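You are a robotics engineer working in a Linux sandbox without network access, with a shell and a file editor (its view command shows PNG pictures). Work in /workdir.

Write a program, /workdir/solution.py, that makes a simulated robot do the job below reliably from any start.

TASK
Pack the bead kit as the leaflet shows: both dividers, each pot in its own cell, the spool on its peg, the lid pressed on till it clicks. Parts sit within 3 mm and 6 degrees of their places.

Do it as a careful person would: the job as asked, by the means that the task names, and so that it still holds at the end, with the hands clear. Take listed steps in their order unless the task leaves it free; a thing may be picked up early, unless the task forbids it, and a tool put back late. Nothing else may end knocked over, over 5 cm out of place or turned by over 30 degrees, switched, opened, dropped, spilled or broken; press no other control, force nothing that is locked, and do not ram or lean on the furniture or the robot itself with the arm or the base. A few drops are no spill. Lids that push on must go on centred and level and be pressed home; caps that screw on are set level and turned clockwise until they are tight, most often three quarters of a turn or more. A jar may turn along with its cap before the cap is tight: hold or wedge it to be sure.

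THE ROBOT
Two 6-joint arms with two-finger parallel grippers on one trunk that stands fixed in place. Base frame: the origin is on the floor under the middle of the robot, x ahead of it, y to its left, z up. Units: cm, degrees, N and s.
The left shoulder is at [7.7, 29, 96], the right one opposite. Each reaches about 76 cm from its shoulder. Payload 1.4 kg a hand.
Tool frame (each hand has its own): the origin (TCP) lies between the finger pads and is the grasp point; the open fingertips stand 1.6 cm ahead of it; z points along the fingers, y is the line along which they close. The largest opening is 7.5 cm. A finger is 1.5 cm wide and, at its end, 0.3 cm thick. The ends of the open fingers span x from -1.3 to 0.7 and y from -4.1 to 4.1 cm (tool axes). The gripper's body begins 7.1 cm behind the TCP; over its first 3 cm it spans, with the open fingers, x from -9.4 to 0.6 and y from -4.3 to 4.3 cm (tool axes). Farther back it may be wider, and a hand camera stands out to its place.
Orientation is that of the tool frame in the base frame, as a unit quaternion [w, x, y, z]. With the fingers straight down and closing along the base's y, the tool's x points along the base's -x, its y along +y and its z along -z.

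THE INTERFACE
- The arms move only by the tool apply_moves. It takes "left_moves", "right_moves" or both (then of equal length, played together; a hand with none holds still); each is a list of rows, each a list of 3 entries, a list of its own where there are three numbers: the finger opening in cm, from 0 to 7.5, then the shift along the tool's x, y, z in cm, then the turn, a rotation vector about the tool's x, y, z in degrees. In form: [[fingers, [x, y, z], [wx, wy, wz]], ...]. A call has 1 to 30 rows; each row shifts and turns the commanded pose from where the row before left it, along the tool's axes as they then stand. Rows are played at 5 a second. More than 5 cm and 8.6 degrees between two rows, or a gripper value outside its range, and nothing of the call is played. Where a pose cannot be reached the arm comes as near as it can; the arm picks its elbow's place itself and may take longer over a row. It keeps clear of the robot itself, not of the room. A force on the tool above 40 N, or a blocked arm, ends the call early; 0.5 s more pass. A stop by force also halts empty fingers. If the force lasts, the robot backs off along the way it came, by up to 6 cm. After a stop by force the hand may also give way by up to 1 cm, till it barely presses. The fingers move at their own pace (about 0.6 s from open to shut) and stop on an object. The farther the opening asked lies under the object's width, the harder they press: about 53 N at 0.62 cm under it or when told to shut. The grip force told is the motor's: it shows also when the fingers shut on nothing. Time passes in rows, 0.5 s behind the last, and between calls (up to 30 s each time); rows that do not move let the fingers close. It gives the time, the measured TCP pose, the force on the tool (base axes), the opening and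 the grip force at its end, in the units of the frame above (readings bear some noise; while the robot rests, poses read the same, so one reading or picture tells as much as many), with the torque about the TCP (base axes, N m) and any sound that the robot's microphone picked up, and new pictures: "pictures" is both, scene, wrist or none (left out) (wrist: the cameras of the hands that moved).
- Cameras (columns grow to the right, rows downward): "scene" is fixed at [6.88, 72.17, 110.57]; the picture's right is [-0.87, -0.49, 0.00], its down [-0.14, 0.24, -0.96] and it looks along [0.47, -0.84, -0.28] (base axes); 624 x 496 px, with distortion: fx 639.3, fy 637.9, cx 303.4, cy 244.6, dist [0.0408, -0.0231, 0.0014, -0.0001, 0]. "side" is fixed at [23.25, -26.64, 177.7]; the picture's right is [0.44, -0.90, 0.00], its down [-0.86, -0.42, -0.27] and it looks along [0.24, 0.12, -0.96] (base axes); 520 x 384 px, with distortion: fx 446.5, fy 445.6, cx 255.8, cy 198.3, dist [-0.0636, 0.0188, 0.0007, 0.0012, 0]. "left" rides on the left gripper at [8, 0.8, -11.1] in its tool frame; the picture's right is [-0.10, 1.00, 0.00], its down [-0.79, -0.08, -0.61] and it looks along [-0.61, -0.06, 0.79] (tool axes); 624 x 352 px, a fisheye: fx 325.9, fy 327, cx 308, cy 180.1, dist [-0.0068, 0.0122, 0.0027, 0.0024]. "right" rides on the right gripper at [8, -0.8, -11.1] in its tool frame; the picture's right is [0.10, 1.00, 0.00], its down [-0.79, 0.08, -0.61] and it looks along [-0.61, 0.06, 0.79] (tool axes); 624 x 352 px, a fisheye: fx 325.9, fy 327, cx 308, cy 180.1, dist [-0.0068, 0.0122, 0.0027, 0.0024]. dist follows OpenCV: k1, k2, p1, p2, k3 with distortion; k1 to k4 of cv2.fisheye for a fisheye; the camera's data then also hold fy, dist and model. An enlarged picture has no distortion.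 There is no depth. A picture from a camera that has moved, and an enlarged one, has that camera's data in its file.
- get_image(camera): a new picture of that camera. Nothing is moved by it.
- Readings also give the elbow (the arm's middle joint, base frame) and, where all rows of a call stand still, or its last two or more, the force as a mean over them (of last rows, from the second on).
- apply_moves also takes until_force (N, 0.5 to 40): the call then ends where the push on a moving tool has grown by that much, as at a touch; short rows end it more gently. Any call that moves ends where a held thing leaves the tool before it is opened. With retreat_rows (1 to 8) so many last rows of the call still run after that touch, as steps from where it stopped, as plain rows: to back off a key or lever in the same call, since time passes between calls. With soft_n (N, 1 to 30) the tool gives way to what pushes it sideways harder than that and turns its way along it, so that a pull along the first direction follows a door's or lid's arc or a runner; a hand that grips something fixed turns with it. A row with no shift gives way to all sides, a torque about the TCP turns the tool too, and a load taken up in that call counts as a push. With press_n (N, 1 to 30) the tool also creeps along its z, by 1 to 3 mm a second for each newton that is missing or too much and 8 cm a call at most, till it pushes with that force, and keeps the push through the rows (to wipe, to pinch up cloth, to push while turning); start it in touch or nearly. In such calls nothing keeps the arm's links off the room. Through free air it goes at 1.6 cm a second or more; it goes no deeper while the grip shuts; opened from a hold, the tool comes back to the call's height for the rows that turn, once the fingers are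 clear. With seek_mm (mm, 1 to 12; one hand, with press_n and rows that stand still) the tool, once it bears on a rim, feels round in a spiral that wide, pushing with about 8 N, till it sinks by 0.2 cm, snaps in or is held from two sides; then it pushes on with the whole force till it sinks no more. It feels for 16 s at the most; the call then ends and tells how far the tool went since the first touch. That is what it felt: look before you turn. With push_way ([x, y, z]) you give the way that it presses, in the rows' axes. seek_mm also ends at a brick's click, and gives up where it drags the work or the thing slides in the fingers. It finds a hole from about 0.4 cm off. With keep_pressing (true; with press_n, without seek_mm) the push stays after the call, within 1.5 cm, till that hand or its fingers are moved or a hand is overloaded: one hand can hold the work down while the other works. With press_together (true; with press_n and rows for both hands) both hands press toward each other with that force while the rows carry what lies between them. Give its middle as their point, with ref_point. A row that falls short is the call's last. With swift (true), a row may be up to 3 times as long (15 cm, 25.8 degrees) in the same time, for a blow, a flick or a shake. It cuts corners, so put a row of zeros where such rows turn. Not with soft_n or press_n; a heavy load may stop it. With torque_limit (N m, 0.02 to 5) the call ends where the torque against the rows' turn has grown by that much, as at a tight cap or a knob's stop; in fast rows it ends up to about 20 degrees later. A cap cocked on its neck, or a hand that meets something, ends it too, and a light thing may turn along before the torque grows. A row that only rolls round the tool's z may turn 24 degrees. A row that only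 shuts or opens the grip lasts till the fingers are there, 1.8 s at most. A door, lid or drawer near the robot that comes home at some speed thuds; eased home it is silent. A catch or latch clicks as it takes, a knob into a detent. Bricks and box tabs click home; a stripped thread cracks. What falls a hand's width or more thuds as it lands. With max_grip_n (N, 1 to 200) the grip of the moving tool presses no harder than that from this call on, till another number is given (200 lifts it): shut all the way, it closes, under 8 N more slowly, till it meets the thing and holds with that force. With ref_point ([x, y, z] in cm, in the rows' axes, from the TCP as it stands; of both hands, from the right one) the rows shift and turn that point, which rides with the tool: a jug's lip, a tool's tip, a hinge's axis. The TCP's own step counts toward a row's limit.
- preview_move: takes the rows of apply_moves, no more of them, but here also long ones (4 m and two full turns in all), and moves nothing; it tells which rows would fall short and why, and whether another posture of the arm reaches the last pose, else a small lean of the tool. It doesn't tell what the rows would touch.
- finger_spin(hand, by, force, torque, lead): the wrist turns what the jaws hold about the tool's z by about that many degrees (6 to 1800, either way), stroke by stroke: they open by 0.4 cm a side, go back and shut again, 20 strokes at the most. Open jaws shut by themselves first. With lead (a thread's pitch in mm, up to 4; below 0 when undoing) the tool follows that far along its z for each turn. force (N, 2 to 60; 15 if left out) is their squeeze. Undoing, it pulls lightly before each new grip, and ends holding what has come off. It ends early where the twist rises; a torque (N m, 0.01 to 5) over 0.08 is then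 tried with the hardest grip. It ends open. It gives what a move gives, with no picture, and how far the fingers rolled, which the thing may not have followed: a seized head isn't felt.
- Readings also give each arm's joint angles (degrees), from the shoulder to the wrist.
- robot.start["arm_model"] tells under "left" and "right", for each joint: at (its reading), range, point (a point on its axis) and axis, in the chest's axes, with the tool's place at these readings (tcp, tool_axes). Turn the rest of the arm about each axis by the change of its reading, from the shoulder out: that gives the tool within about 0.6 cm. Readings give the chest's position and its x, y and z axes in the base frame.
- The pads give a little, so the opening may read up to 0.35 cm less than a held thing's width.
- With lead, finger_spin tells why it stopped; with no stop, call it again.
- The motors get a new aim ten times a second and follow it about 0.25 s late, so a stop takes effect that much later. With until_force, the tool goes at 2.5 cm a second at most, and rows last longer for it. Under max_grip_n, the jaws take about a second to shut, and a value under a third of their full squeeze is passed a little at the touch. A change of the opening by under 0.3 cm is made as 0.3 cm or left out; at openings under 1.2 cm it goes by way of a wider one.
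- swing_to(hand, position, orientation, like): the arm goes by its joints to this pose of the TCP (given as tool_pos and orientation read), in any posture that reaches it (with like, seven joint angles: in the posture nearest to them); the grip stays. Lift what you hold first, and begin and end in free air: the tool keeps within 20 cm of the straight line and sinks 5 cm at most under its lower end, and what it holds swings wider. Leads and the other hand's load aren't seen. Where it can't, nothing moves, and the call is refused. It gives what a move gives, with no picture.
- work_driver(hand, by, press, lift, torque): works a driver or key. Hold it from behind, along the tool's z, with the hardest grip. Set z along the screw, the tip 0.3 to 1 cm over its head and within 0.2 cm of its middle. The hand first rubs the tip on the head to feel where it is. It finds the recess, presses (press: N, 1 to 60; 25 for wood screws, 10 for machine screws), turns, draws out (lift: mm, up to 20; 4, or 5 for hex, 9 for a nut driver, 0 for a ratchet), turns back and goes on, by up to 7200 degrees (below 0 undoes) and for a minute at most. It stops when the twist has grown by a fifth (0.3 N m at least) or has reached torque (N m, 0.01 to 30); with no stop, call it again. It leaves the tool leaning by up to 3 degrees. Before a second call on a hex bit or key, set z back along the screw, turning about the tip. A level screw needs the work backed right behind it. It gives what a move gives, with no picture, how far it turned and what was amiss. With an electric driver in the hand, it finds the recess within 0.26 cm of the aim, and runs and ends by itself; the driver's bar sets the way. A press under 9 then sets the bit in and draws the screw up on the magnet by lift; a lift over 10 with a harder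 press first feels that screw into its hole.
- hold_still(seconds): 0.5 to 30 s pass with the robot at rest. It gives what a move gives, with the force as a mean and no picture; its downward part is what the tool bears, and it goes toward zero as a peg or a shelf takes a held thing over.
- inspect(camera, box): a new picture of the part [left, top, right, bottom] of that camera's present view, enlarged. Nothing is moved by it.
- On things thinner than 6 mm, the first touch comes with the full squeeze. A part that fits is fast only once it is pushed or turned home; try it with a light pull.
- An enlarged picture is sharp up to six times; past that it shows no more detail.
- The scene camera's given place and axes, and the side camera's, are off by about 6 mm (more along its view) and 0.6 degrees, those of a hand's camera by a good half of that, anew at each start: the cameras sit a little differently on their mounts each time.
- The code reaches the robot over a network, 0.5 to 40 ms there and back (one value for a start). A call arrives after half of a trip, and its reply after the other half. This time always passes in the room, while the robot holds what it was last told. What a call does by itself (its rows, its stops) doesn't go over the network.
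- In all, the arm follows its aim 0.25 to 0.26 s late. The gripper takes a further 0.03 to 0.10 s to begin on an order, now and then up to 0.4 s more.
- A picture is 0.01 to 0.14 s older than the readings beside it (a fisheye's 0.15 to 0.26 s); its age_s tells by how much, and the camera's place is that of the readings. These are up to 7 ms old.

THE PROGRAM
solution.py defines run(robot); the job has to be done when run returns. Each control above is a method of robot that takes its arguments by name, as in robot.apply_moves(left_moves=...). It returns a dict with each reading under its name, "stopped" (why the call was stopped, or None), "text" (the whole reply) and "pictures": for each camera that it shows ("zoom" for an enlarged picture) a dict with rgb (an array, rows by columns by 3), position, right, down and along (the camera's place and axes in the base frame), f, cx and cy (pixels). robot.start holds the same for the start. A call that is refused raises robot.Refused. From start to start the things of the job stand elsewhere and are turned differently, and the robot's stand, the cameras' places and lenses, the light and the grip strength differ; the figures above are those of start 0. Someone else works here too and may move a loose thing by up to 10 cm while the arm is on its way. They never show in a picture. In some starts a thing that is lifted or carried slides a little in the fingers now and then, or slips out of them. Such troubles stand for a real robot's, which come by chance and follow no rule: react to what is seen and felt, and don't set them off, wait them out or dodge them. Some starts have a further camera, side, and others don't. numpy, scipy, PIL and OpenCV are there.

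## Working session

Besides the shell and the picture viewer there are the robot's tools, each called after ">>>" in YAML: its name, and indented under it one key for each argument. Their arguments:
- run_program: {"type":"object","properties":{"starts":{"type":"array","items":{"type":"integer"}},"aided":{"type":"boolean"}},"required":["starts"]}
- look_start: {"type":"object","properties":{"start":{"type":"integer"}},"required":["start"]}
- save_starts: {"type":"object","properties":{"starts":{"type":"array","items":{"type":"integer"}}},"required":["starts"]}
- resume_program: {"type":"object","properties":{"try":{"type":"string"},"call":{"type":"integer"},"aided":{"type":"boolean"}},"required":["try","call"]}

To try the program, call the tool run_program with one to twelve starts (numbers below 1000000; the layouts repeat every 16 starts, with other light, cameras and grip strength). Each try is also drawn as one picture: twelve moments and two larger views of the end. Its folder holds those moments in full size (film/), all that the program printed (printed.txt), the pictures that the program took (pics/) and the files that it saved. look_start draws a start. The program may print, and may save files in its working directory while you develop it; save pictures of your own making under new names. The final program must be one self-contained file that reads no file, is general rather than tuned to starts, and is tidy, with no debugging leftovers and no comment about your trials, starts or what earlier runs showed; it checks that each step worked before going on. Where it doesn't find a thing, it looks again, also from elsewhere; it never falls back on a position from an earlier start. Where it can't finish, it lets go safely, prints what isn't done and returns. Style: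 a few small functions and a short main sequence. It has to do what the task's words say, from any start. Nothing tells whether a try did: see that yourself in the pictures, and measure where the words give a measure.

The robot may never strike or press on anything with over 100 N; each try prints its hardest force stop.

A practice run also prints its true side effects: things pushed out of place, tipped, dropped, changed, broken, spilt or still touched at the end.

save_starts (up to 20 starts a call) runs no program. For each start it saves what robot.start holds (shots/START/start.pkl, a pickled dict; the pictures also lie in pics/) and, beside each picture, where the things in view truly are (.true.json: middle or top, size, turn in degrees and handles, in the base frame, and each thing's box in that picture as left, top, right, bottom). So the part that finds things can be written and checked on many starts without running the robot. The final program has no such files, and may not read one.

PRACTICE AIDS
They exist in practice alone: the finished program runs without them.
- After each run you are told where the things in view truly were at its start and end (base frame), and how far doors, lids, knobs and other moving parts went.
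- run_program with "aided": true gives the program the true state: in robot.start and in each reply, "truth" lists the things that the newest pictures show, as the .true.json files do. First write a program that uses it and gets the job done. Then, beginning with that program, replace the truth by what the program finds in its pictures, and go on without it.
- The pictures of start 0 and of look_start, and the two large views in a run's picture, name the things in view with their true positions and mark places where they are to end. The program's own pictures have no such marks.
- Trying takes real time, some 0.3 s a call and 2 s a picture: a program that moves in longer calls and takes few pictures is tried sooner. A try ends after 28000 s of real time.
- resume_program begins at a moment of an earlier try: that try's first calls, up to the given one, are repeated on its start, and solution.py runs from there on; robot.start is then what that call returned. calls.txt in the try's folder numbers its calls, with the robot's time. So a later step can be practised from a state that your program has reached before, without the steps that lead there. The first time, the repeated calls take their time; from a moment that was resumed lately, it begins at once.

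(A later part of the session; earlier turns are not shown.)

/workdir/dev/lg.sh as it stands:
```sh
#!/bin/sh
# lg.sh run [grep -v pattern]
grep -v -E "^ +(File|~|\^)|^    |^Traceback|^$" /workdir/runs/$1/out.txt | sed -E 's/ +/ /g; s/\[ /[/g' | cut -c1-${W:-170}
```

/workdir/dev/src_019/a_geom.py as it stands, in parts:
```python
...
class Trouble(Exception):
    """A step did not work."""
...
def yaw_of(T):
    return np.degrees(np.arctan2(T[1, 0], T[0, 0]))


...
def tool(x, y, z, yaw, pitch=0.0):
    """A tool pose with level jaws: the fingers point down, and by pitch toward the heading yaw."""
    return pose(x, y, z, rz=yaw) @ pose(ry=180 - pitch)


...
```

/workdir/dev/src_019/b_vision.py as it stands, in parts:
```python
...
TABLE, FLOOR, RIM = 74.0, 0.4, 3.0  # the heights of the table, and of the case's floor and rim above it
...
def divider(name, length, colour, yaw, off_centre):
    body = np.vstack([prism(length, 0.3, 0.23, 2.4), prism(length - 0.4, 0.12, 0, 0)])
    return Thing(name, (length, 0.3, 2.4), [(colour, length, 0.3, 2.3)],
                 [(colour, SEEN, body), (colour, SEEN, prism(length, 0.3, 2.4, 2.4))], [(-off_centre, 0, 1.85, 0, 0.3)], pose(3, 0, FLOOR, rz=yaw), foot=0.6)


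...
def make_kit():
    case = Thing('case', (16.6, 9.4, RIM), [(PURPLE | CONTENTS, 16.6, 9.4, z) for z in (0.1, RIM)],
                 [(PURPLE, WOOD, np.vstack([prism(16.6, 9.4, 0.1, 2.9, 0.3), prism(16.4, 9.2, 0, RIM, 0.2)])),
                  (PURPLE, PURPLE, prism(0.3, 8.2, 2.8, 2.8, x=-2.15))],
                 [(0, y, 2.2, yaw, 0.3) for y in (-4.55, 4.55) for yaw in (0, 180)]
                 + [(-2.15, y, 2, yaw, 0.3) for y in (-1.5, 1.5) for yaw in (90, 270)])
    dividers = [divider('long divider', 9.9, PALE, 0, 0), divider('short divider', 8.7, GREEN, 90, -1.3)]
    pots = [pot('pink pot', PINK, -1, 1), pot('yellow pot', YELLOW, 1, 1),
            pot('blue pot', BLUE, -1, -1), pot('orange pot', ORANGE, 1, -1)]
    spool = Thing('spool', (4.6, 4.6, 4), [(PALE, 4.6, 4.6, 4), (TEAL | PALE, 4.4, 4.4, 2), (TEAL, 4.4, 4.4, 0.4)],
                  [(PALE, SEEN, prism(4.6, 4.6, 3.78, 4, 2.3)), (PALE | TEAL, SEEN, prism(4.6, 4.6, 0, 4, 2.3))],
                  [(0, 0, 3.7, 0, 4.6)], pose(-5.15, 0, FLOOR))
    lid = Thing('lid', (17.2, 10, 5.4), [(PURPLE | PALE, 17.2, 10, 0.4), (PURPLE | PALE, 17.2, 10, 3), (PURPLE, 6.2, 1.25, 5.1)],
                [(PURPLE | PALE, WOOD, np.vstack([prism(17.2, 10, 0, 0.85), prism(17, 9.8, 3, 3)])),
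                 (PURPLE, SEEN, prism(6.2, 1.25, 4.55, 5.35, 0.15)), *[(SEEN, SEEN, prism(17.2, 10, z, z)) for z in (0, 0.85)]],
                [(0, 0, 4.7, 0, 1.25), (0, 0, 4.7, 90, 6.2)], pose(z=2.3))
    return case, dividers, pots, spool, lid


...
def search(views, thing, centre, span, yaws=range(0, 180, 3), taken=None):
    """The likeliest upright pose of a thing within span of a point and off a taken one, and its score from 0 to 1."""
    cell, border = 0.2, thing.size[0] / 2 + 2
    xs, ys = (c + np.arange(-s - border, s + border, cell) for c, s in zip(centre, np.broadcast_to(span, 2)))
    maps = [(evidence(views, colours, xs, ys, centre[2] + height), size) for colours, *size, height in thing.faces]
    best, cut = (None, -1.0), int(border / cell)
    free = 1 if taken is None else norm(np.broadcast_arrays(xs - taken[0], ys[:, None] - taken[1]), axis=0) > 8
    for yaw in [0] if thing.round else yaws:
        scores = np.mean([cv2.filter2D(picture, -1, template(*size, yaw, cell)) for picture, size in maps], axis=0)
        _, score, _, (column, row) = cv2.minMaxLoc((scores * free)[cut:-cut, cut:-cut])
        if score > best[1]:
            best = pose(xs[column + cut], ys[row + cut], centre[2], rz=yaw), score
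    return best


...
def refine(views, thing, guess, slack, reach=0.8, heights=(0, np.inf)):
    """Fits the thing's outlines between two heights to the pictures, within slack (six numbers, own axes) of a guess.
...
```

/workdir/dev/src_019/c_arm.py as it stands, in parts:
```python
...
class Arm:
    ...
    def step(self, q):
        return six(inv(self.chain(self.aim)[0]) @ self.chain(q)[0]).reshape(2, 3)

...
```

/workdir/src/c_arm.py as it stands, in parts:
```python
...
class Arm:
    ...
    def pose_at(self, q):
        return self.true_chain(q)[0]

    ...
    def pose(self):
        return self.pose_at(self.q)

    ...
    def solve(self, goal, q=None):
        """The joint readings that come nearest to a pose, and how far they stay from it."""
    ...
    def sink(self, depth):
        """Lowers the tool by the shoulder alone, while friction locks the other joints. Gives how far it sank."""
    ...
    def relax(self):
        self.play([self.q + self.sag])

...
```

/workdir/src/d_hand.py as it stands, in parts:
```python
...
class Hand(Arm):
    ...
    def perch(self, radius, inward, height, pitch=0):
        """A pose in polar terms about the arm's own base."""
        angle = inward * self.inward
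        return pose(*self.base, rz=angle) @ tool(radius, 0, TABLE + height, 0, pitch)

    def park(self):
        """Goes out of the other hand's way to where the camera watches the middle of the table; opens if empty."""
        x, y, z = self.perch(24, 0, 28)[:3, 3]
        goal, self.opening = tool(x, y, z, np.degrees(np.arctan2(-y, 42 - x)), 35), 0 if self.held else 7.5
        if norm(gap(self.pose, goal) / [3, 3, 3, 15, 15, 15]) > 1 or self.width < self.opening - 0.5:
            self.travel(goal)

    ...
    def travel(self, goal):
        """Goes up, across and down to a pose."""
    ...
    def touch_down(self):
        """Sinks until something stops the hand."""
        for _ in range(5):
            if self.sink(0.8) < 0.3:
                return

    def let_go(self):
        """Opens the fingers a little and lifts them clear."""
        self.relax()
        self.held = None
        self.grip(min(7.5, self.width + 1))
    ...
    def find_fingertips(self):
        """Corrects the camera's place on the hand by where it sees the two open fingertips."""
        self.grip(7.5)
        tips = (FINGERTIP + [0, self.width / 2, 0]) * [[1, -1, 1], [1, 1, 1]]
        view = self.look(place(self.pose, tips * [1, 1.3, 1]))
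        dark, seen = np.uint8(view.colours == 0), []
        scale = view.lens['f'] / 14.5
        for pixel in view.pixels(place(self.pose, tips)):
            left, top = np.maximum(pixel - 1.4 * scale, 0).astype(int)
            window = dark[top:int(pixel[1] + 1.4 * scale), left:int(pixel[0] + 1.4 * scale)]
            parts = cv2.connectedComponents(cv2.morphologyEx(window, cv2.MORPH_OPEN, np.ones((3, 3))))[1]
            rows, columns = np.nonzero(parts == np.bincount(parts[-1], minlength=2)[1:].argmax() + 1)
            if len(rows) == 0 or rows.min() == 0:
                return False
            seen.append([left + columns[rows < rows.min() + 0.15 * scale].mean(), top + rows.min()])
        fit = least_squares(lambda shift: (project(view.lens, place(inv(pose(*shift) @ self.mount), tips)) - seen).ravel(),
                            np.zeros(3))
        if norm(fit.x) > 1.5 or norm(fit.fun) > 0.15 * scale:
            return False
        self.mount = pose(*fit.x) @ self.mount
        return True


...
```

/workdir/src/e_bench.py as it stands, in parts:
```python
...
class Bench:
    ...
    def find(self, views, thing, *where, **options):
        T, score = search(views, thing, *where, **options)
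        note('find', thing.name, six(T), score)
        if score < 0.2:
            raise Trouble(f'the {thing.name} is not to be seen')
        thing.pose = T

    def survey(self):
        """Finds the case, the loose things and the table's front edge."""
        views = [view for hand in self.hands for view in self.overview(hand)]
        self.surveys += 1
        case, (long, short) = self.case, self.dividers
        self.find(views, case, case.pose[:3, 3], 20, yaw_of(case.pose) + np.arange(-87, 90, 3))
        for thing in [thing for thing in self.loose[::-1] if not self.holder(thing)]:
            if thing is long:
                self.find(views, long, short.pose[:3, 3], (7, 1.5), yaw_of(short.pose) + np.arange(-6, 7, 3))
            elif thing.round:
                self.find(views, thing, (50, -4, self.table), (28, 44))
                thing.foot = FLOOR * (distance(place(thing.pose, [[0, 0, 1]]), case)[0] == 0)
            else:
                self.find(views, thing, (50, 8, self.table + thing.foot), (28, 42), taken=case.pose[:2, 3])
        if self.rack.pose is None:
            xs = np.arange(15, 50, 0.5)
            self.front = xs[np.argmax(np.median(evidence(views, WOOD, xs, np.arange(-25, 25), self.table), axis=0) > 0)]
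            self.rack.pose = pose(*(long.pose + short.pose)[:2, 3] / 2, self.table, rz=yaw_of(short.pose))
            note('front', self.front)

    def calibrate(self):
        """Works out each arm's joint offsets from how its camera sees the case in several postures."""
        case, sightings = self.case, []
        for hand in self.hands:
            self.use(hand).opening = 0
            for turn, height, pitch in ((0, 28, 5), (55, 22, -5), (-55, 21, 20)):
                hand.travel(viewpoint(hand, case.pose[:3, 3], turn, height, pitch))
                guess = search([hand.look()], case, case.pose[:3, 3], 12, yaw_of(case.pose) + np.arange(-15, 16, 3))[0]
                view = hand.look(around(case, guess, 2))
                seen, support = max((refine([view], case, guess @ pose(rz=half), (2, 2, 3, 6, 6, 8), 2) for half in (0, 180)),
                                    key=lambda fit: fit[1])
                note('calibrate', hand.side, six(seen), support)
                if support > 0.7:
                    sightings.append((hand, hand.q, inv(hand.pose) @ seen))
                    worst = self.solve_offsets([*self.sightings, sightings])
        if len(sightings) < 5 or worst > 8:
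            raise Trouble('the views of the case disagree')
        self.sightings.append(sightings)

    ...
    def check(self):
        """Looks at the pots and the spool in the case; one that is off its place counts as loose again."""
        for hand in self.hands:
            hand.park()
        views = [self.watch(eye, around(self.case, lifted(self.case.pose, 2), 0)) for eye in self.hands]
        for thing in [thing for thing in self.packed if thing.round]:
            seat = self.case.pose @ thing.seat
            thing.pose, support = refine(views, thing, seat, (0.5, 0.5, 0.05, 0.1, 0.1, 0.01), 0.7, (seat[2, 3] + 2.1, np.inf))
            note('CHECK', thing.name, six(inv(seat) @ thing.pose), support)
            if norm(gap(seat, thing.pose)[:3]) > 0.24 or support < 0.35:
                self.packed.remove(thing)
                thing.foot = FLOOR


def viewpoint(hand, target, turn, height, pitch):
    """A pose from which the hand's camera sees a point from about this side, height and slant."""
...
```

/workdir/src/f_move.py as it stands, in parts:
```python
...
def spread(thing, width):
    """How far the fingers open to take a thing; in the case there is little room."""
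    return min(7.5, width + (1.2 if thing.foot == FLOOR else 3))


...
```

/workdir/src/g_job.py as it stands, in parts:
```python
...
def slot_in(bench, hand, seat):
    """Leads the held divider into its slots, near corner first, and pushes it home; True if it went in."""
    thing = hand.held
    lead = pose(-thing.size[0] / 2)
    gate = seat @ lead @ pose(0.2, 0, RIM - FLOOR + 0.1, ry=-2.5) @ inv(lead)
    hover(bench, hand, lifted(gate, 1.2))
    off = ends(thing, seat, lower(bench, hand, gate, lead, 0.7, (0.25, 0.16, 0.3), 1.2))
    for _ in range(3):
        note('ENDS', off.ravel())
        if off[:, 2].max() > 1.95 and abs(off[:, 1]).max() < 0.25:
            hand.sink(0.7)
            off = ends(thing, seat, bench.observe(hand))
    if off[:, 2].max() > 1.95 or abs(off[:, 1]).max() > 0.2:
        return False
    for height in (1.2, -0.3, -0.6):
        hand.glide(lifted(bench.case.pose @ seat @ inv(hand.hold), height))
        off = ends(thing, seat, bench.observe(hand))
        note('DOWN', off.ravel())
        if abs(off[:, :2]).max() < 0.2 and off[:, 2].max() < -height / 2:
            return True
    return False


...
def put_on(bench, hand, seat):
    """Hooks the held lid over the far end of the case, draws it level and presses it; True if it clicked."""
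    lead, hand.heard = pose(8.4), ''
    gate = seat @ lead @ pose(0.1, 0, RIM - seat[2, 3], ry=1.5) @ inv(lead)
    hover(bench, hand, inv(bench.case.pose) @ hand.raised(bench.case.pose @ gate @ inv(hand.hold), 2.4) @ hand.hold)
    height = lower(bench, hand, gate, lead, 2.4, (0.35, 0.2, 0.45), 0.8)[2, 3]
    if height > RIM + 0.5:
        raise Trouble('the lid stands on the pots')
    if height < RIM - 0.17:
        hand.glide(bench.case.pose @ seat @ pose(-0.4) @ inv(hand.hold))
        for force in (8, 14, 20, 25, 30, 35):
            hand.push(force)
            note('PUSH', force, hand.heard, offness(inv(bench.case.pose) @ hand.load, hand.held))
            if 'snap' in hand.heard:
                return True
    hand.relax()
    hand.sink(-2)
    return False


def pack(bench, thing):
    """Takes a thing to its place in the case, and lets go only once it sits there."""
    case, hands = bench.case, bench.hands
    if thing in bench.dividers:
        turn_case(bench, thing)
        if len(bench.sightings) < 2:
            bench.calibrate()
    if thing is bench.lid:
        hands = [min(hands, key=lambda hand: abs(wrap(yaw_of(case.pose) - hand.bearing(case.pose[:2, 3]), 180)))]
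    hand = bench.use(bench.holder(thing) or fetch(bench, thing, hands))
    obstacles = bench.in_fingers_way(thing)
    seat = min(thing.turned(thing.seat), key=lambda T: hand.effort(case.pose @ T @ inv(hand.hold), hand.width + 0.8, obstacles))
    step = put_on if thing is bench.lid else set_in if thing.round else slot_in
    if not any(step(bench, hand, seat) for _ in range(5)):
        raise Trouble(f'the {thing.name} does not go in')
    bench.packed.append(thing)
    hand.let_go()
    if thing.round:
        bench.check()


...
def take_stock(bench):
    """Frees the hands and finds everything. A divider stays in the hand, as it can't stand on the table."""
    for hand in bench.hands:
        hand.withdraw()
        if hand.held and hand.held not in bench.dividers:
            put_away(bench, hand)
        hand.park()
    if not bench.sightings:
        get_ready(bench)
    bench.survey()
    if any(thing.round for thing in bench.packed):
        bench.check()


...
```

```bash
cd /workdir && python3 - <<'E'
import sys
sys.path.insert(0,'dev'); from ed import sub
sub('b_vision.py',("GREEN, 90, -1.3)","GREEN, 90, 1.9)"),("[(-off_centre, 0, 1.85, 0, 0.3)]","[(off_centre, 0, 1.85, 0, 0.3)]"))
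sub('d_hand.py',
('''        """A pose in polar terms about the arm's own base."""
        angle = inward * self.inward
        return pose(*self.base, rz=angle) @ tool(radius, 0, TABLE + height, 0, pitch)
''','''        """The pose within reach that is nearest to one given in polar terms about the arm's own base."""
        return self.pose_at(self.solve(pose(*self.base, rz=inward * self.inward) @ tool(radius, 0, TABLE + height, 0, pitch))[0])

    @property
    def lookout(self):
        """A pose out of the other hand's way, from which the camera watches the middle of the table."""
        x, y = self.base + [24, 0]
        return self.pose_at(self.solve(tool(x, y, TABLE + 28, np.degrees(np.arctan2(-y, 42 - x)), 35))[0])
'''),
('''        """Goes out of the other hand's way to where the camera watches the middle of the table; opens if empty."""
        x, y, z = self.perch(24, 0, 28)[:3, 3]
        goal, self.opening = tool(x, y, z, np.degrees(np.arctan2(-y, 42 - x)), 35), 0 if self.held else 7.5
''','''        """Goes to the lookout, and opens if empty."""
        goal, self.opening = self.lookout, 0 if self.held else 7.5
'''))
sub('e_bench.py',
("""                self.find(views, long, short.pose[:3, 3], (7, 1.5), yaw_of(short.pose) + np.arange(-6, 7, 3))
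""","""                near = short.pose if long.pose is None else long.pose
                self.find(views, long, near[:3, 3], (7, 1.5), yaw_of(near) + np.arange(-6, 7, 3))
"""),
("""                self.find(views, thing, (50, 8, self.table + thing.foot), (28, 42), taken=case.pose[:2, 3])
""","""                self.find(views, thing, (50, 8, self.table + thing.foot), (28, 42), taken=case.pose if thing is self.lid else None)
"""),
("""            for turn, height, pitch in ((0, 28, 5), (55, 22, -5), (-55, 21, 20)):
                hand.travel(viewpoint(hand, case.pose[:3, 3], turn, height, pitch))
""","""            for side in ((0, 28, 5), (55, 22, -5), (-55, 21, 20), None):
                hand.travel(viewpoint(hand, case.pose[:3, 3], *side) if side else hand.lookout)
"""),
('''        """Looks at the pots and the spool in the case; one that is off its place counts as loose again."""''',
'''        """Looks at the pots and the spool in the case, or the last divider; what is off its place counts as loose again."""'''),
("""        for thing in [thing for thing in self.packed if thing.round]:
            seat = self.case.pose @ thing.seat
            thing.pose, support = refine(views, thing, seat, (0.5, 0.5, 0.05, 0.1, 0.1, 0.01), 0.7, (seat[2, 3] + 2.1, np.inf))
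""","""        for thing in [thing for thing in self.packed if thing.round] or self.packed[-1:]:
            seat = self.case.pose @ thing.seat
            slack = (0.5, 0.5, 0.05, 0.1, 0.1, 0.01) if thing.round else (0.05, 0.05, 0.5, 0.03, 3, 0.15)
            thing.pose, support = refine(views, thing, seat, slack, 0.7, (seat[2, 3] + 2.1, np.inf))
"""),
("""                thing.foot = FLOOR


""","""                thing.foot = thing.pose[2, 3] - self.table


"""))
sub('b_vision.py',("xs - taken[0], ys[:, None] - taken[1])","xs - taken[0, 3], ys[:, None] - taken[1, 3])"))
sub('f_move.py',("(1.2 if thing.foot == FLOOR else 3)","(1.2 if thing.round and thing.foot else 3)"))
sub('g_job.py',
("""        if abs(off[:, :2]).max() < 0.2 and off[:, 2].max() < -height / 2:
            return True
    return False
""","""        if off[:, 2].max() < 0.12:
            break
    return off[:, 2].max() < 0.9
"""),
("""    hand.relax()
    hand.sink(-2)
    return False
""","""    return False
"""),
("""    if not any(step(bench, hand, seat) for _ in range(5)):
        raise Trouble(f'the {thing.name} does not go in')
""","""    for _ in range(5):
        if step(bench, hand, seat):
            break
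        hand.relax()
        hand.sink(-2)
    else:
        raise Trouble(f'the {thing.name} does not go in')
"""),
("""    if thing.round:
        bench.check()
""","""    if thing is not bench.lid:
        bench.check()
"""),
("    if any(thing.round for thing in bench.packed):\n","    if bench.packed:\n"))
E
./build.sh; cd dev; python3 u6.py 0 6 | cut -c1-300
```

```text
0 4s [cas r p0 e62/94 r-67/72 ->[42, -4, 137]] | lon l p10 e105/73 r-70/0 | [blu r p30 e75/131 r2/-47 ->[40, -30, 45]] | [cas r p0 e68/86 r-12/73 ->[41, -2, 51]] | sho l p20 e92/80 r-73/0 | pin r p20 e52/96 r5/5 | [yel r p50 e77/132 r1/-7 ->[34, 5, 60]] | yel l p0 e91/67 r-2/-58 | blu r p0 e102/65 r
6 5s [cas l p20 e70/91 r14/-5 ->[47, 10, 154]] | lon l p0 e93/68 r-81/0 | [blu r p10 e69/115 r6/0 ->[40, -30, 0]] | [cas l p10 e73/93 r-5/84 ->[45, 6, -125]] | sho l p10 e75/67 r-84/0 | [pin l p60 e67/134 r4/62 ->[39, 15, 30]] | pin l p10 e109/64 r-5/-2 | yel r p10 e100/60 r0/-1 | blu r p20 e127/58 
```

>>> run_program:
  starts: [33,22,31,30,26,25]
  aided: true

```text
start 33: the program ran to its end; ended at 992 s after 593 calls; force stops 0; side effects: none; picture: runs/021_start33/film.png
truly, at the start (base frame, cm): purple bead case middle [36.9, -11.7, 75.5], turned 76.0 degrees; long divider middle [36.7, 23.5, 75.8], turned -90.0 degrees; short divider middle [41.7, 23.5, 75.8], turned -90.0 degrees; pink bead pot middle [57.1, 0.9, 76.1], turned -141.0 degrees; yellow bead pot middle [37.4, -33.6, 76.1], turned -118.0 degrees; blue bead pot middle [57.9, -31.2, 76.1], turned -150.0 degrees; orange bead pot middle [47.7, -11.1, 76.1], turned -103.0 degrees; elastic cord spool middle [43.1, 7.8, 76.0], turned -77.0 degrees; clear case lid middle [54.5, 25.7, 76.7], turned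 72.0 degrees
truly, at the end (base frame, cm): purple bead case middle [37.7, 1.3, 75.5], turned -135.0 degrees; long divider middle [35.6, -0.8, 75.6], turned 45.0 degrees; short divider middle [35.6, -0.8, 75.6], turned -45.0 degrees; pink bead pot middle [38.9, -0.7, 76.5], turned -152.0 degrees; yellow bead pot middle [35.4, -4.2, 76.5], turned -74.0 degrees; blue bead pot middle [35.9, 2.5, 76.5], turned -44.0 degrees; orange bead pot middle [32.2, -1.1, 76.5], turned -43.0 degrees; elastic cord spool middle [41.2, 5.0, 76.4], turned -79.0 degrees; clear case lid middle [37.7, 1.3, 79.0], turned -135.0 degrees; gift box middle [40.2, 55.5, 76.0], turned -90.0 degrees
g: stopped in row 5 (right hand): the held thing left the tool; the commanded pose is now the measured one
The kit is packed and closed.

start 22: the program ran to its end; ended at 1678 s after 1024 calls; force stops 0; side effects: none; picture: runs/021_start22/film.png
truly, at the start (base frame, cm): purple bead case middle [53.2, 6.4, 75.5], turned 173.0 degrees; long divider middle [46.7, 28.5, 75.8], turned -90.0 degrees; short divider middle [51.7, 28.5, 75.8], turned -90.0 degrees; pink bead pot middle [71.5, 14.2, 76.1], turned -37.0 degrees; yellow bead pot middle [40.4, -11.7, 76.1], turned 43.0 degrees; blue bead pot middle [39.9, 2.8, 76.1], turned 112.0 degrees; orange bead pot middle [54.6, -17.4, 76.1], turned -3.0 degrees; elastic cord spool middle [49.9, -4.6, 76.0], turned -70.0 degrees; clear case lid middle [64.6, 36.5, 76.7], turned -118.0 degrees; gift box middle [50.2, 60.5, 76.0], turned -90.0 degrees
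truly, at the end (base frame, cm): purple bead case middle [45.4, 8.6, 75.5], turned -121.0 degrees; long divider middle [43.9, 6.1, 75.6], turned -121.0 degrees; short divider middle [43.9, 6.0, 75.6], turned 149.0 degrees; pink bead pot middle [47.1, 7.1, 76.5], turned -24.0 degrees; yellow bead pot middle [44.5, 3.0, 76.5], turned 55.0 degrees; blue bead pot middle [43.4, 9.6, 76.5], turned 82.0 degrees; orange bead pot middle [40.8, 5.3, 76.5], turned 133.0 degrees; elastic cord spool middle [48.1, 13.0, 76.4], turned 17.0 degrees; clear case lid middle [45.4, 8.6, 79.0], turned -121.0 degrees; leaflet middle [87.2, 2.9, 87.3], turned -91.0 degrees
g: a pose is beyond the right arm
g: a pose is beyond the right arm
g: the lid is not where it was held
g: a pose is beyond the right arm
g: a pose is beyond the right arm
g: a pose is beyond the right arm
leave: a pose is beyond the right arm
The kit is packed and closed.

start 31: the program ran to its end; ended at 1004 s after 630 calls; force stops 0; side effects: none; picture: runs/021_start31/film.png
truly, at the start (base frame, cm): purple bead case middle [47.4, 4.6, 75.5], turned 130.0 degrees; long divider middle [46.7, 28.5, 75.8], turned -90.0 degrees; short divider middle [51.7, 28.5, 75.8], turned -90.0 degrees; pink bead pot middle [64.3, 7.5, 76.1], turned 131.0 degrees; yellow bead pot middle [47.0, -32.2, 76.1], turned 101.0 degrees; blue bead pot middle [41.6, -25.7, 76.1], turned 101.0 degrees; orange bead pot middle [70.8, -4.5, 76.1], turned 35.0 degrees; elastic cord spool middle [53.9, -20.1, 76.0], turned -30.0 degrees; clear case lid middle [63.3, 37.6, 76.7], turned 102.0 degrees
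truly, at the end (base frame, cm): purple bead case middle [45.6, 7.5, 75.5], turned -123.0 degrees; long divider middle [44.0, 5.0, 75.6], turned -122.0 degrees; short divider middle [44.0, 5.0, 75.6], turned 147.0 degrees; pink bead pot middle [47.2, 5.9, 76.5], turned 175.0 degrees; yellow bead pot middle [44.4, 1.7, 76.5], turned 143.0 degrees; blue bead pot middle [43.5, 8.3, 76.5], turned 113.0 degrees; orange bead pot middle [40.6, 4.0, 76.5], turned 134.0 degrees; elastic cord spool middle [48.4, 11.8, 76.4], turned 12.0 degrees; clear case lid middle [45.6, 7.5, 79.0], turned 57.0 degrees
The kit is packed and closed.

start 30: the program ran to its end; ended at 4401 s after 2046 calls; force stops 0; side effects: none; picture: runs/021_start30/film.png
truly, at the start (base frame, cm): purple bead case middle [48.6, 4.4, 75.5], turned -90.0 degrees; long divider middle [46.7, 23.5, 75.8], turned -90.0 degrees; short divider middle [51.7, 23.5, 75.8], turned -90.0 degrees; pink bead pot middle [46.9, -19.1, 76.1], turned 151.0 degrees; yellow bead pot middle [49.5, -33.1, 76.1], turned -76.0 degrees; blue bead pot middle [67.5, -30.9, 76.1], turned 177.0 degrees; orange bead pot middle [51.4, -11.7, 76.1], turned -54.0 degrees; elastic cord spool middle [67.4, 1.4, 76.0], turned 95.0 degrees; clear case lid middle [65.6, 29.4, 76.7], turned -58.0 degrees; gift box middle [50.2, 55.5, 76.0], turned -90.0 degrees
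truly, at the end (base frame, cm): purple bead case middle [45.2, 3.7, 75.5], turned -127.0 degrees; long divider middle [43.4, 1.3, 75.6], turned 53.0 degrees; short divider middle [43.4, 1.3, 75.6], turned -37.0 degrees; pink bead pot middle [46.7, 2.0, 76.5], turned 177.0 degrees; yellow bead pot middle [43.6, -2.1, 76.5], turned -36.0 degrees; blue bead pot middle [43.1, 4.7, 76.5], turned -72.0 degrees; orange bead pot middle [40.2, 0.7, 76.5], turned -89.0 degrees; elastic cord spool middle [67.4, 1.4, 76.0], turned 95.0 degrees; clear case lid middle [65.6, 29.4, 76.7], turned -58.0 degrees; gift box middle [50.2, 55.5, 76.0], turned -90.0 degrees
g: the spool could not be picked up
g: the spool could not be picked up
g: the spool could not be picked up
g: the spool could not be picked up
g: the spool could not be picked up
g: the spool could not be picked up
g: the spool could not be picked up
g: the spool could not be picked up
g: the right arm fell short
g: the left arm fell short
g: the spool could not be picked up
g: the spool could not be picked up
g: the spool could not be picked up
Not packed: spool, lid

start 26: the program ran to its end; ended at 906 s after 558 calls; force stops 0; side effects: none; picture: runs/021_start26/film.png
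truly, at the start (base frame, cm): purple bead case middle [62.8, 6.5, 75.5], turned 73.0 degrees; long divider middle [41.7, 23.5, 75.8], turned -90.0 degrees; short divider middle [46.7, 23.5, 75.8], turned -90.0 degrees; pink bead pot middle [52.4, -16.8, 76.1], turned -94.0 degrees; yellow bead pot middle [35.7, -19.1, 76.1], turned -1.0 degrees; blue bead pot middle [47.4, -24.3, 76.1], turned -17.0 degrees; orange bead pot middle [38.2, -2.1, 76.1], turned 6.0 degrees; elastic cord spool middle [50.7, 3.9, 76.0], turned 21.0 degrees; clear case lid middle [61.9, 30.8, 76.7], turned 5.0 degrees; gift box middle [45.2, 55.5, 76.0], turned -90.0 degrees
truly, at the end (base frame, cm): purple bead case middle [41.8, 2.9, 75.5], turned -131.0 degrees; long divider middle [39.8, 0.6, 75.6], turned 49.0 degrees; short divider middle [39.8, 0.6, 75.6], turned -41.0 degrees; pink bead pot middle [43.0, 1.0, 76.5], turned -60.0 degrees; yellow bead pot middle [39.8, -2.7, 76.5], turned 33.0 degrees; blue bead pot middle [39.8, 4.0, 76.5], turned 78.0 degrees; orange bead pot middle [36.5, 0.2, 76.5], turned -49.0 degrees; elastic cord spool middle [45.1, 6.8, 76.4], turned 30.0 degrees; clear case lid middle [41.8, 2.9, 79.0], turned 49.0 degrees; gift box middle [45.2, 55.5, 76.0], turned -90.0 degrees
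The kit is packed and closed.

start 25: the program ran to its end; ended at 1016 s after 634 calls; force stops 0; side effects: none; picture: runs/021_start25/film.png
truly, at the start (base frame, cm): purple bead case middle [45.4, 15.3, 75.5], turned -168.0 degrees; long divider middle [41.7, 33.5, 75.8], turned -90.0 degrees; short divider middle [46.7, 33.5, 75.8], turned -90.0 degrees; pink bead pot middle [56.8, -1.7, 76.1], turned -72.0 degrees; yellow bead pot middle [47.2, 4.0, 76.1], turned -64.0 degrees; blue bead pot middle [65.2, -8.7, 76.1], turned -141.0 degrees; orange bead pot middle [42.4, -4.6, 76.1], turned -83.0 degrees; elastic cord spool middle [60.3, 11.9, 76.0], turned 174.0 degrees; clear case lid middle [62.2, 28.6, 76.7], turned 93.0 degrees
truly, at the end (base frame, cm): purple bead case middle [40.1, 10.0, 75.5], turned -125.0 degrees; long divider middle [38.4, 7.6, 75.6], turned -125.0 degrees; short divider middle [38.4, 7.6, 75.6], turned 145.0 degrees; pink bead pot middle [41.7, 8.3, 76.5], turned -15.0 degrees; yellow bead pot middle [38.7, 4.2, 76.5], turned -69.0 degrees; blue bead pot middle [38.2, 10.8, 76.5], turned -103.0 degrees; orange bead pot middle [35.1, 6.6, 76.5], turned -102.0 degrees; elastic cord spool middle [43.1, 14.3, 76.4], turned -128.0 degrees; clear case lid middle [40.1, 10.0, 79.0], turned 55.0 degrees
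The kit is packed and closed.
```

```bash
cd /workdir; wc -l src/*.py; W=190 dev/lg.sh 021_start30 | sed -n '/SNAP pack spool/,$p' | head -60
```

```text
   60 src/a_geom.py
  211 src/b_vision.py
  197 src/c_arm.py
  151 src/d_hand.py
  187 src/e_bench.py
  169 src/f_move.py
  184 src/g_job.py
 1159 total
 762 c481 v165 SNAP pack spool
 762 c481 v165 plan spool 10 None
 762 c481 v165 plan spool 16.35 ('right', array([40.00, -11.00, 75.00]), 'pitch', 60)
 774 c485 v166 sight spool [68.73 1.63 73.72 -0.26 0.10 29.82] moved [1.23 -0.07 -0.07] score 0.40 support 0.27
 774 c486 v167 sight spool [68.60 1.46 73.73 -0.17 -0.00 29.47] moved [1.10 -0.24 -0.07] score 0.39 support 0.33
 815 c504 v173 find case [45.26 3.69 73.87 0.00 0.00 -126.52] 0.41
 815 c504 v173 find lid [65.20 30.00 73.82 0.00 0.00 123.00] 0.41
 815 c504 v173 find spool [67.50 1.70 73.82 0.00 0.00 0.00] 0.48
 815 c504 v173 plan spool 16.34 ('right', array([40.00, -11.00, 75.00]), 'pitch', 60)
 826 c507 v174 sight spool [68.69 1.64 73.63 -0.30 0.06 27.63] moved [1.19 -0.06 -0.19] score 0.40 support 0.29
 826 c508 v175 sight spool [68.54 1.47 73.63 -0.14 0.02 33.25] moved [1.04 -0.23 -0.19] score 0.38 support 0.30
 864 c524 v181 find case [45.16 3.79 73.87 0.00 0.00 -126.52] 0.47
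 864 c524 v181 find lid [64.60 29.20 73.82 0.00 0.00 126.00] 0.41
 864 c524 v181 find spool [67.50 1.70 73.82 0.00 0.00 0.00] 0.49
 864 c524 v181 plan spool 16.34 ('right', array([40.00, -11.00, 75.00]), 'pitch', 60)
 874 c527 v182 sight spool [68.67 1.63 73.71 -0.22 0.13 30.12] moved [1.17 -0.07 -0.11] score 0.40 support 0.26
 874 c528 v183 sight spool [68.44 1.36 73.75 -0.23 -0.04 29.77] moved [0.94 -0.34 -0.07] score 0.38 support 0.36
 915 c546 v189 find case [45.26 3.89 73.87 0.00 0.00 -126.52] 0.47
 915 c546 v189 find lid [64.40 29.20 73.82 0.00 0.00 117.00] 0.39
 915 c546 v189 find spool [67.50 1.90 73.82 0.00 0.00 0.00] 0.48
 915 c546 v189 plan spool 16.46 ('right', array([40.00, -11.00, 75.00]), 'pitch', 60)
 925 c549 v190 sight spool [68.68 1.62 73.75 -0.30 0.08 31.31] moved [1.18 -0.28 -0.07] score 0.40 support 0.28
 925 c550 v191 sight spool [68.56 1.48 73.75 -0.19 -0.01 37.70] moved [1.06 -0.42 -0.08] score 0.37 support 0.33
 965 c568 v197 find case [45.36 3.59 73.87 0.00 0.00 -126.52] 0.44
 965 c568 v197 find lid [65.20 30.00 73.82 0.00 0.00 123.00] 0.42
 965 c568 v197 find spool [67.50 1.70 73.82 0.00 0.00 0.00] 0.49
 965 c568 v197 plan spool 16.34 ('right', array([40.00, -11.00, 75.00]), 'pitch', 60)
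 975 c571 v198 sight spool [68.71 1.61 73.74 -0.28 0.08 30.06] moved [1.21 -0.09 -0.08] score 0.39 support 0.28
 975 c572 v199 sight spool [68.60 1.48 73.73 -0.23 -0.01 32.93] moved [1.10 -0.22 -0.09] score 0.37 support 0.28
1014 c588 v205 find case [45.26 3.89 73.87 0.00 0.00 -126.52] 0.47
1014 c588 v205 find lid [65.20 29.60 73.82 0.00 0.00 123.00] 0.45
1014 c588 v205 find spool [67.50 1.90 73.82 0.00 0.00 0.00] 0.51
1014 c588 v205 TROUBLE the spool could not be picked up
1052 c606 v211 find case [45.36 3.79 73.87 0.00 0.00 -126.52] 0.49
1052 c606 v211 find lid [64.40 29.20 73.82 0.00 0.00 126.00] 0.40
1052 c606 v211 find spool [67.50 1.70 73.82 0.00 0.00 0.00] 0.49
1058 c608 v212 case left [0.24 -0.00 -0.09 0.07 0.32 0.15] support 0.96
1058 c609 v213 case right [0.12 -0.13 -0.18 -0.32 -0.01 -0.14] support 0.70
1058 c609 v213 CHECK pink pot [0.01 0.04 0.03 0.00 -0.02 -0.00] 0.90
1058 c609 v213 CHECK yellow pot [-0.06 -0.03 0.03 -0.00 -0.03 0.00] 0.89
1058 c609 v213 CHECK blue pot [-0.03 -0.03 0.02 0.02 -0.01 0.00] 0.79
1058 c609 v213 CHECK orange pot [-0.17 0.01 0.03 0.00 -0.02 0.00] 0.83
1058 c609 v213 SNAP pack spool
1058 c609 v213 plan spool 10 None
1058 c609 v213 plan spool 14.72 ('right', array([40.00, -10.00, 75.00]), 'pitch', 60)
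1070 c613 v214 sight spool [68.68 1.60 73.76 -0.30 0.05 27.16] moved [1.18 -0.10 -0.06] score 0.40 support 0.30
1070 c614 v215 sight spool [68.53 1.42 73.76 -0.20 0.02 26.39] moved [1.03 -0.28 -0.07] score 0.38 support 0.35
1111 c632 v221 find case [45.46 3.69 73.87 0.00 0.00 -126.52] 0.44
1111 c632 v221 find lid [65.20 29.80 73.82 0.00 0.00 123.00] 0.43
1111 c632 v221 find spool [67.50 1.70 73.82 0.00 0.00 0.00] 0.50
1111 c632 v221 plan spool 14.72 ('right', array([40.00, -10.00, 75.00]), 'pitch', 60)
1120 c635 v222 sight spool [68.76 1.58 73.71 -0.29 -0.03 33.43] moved [1.26 -0.12 -0.11] score 0.40 support 0.21
1120 c636 v223 sight spool [68.48 1.34 73.73 -0.15 0.03 28.30] moved [0.98 -0.36 -0.10] score 0.38 support 0.36
1159 c652 v229 find case [45.16 3.99 73.87 0.00 0.00 -126.52] 0.47
1159 c652 v229 find lid [64.60 29.40 73.82 0.00 0.00 126.00] 0.42
1159 c652 v229 find spool [67.50 1.90 73.82 0.00 0.00 0.00] 0.48
1159 c652 v229 plan spool 14.84 ('right', array([40.00, -10.00, 75.00]), 'pitch', 60)
1169 c655 v230 sight spool [68.67 1.65 73.76 -0.27 0.11 26.10] moved [1.17 -0.25 -0.07] score 0.38 support 0.28
1169 c656 v231 sight spool [68.37 1.40 73.79 -0.15 -0.02 33.28] moved [0.87 -0.50 -0.03] score 0.38 support 0.33
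1209 c674 v237 find case [45.26 3.89 73.87 0.00 0.00 -126.52] 0.50
```

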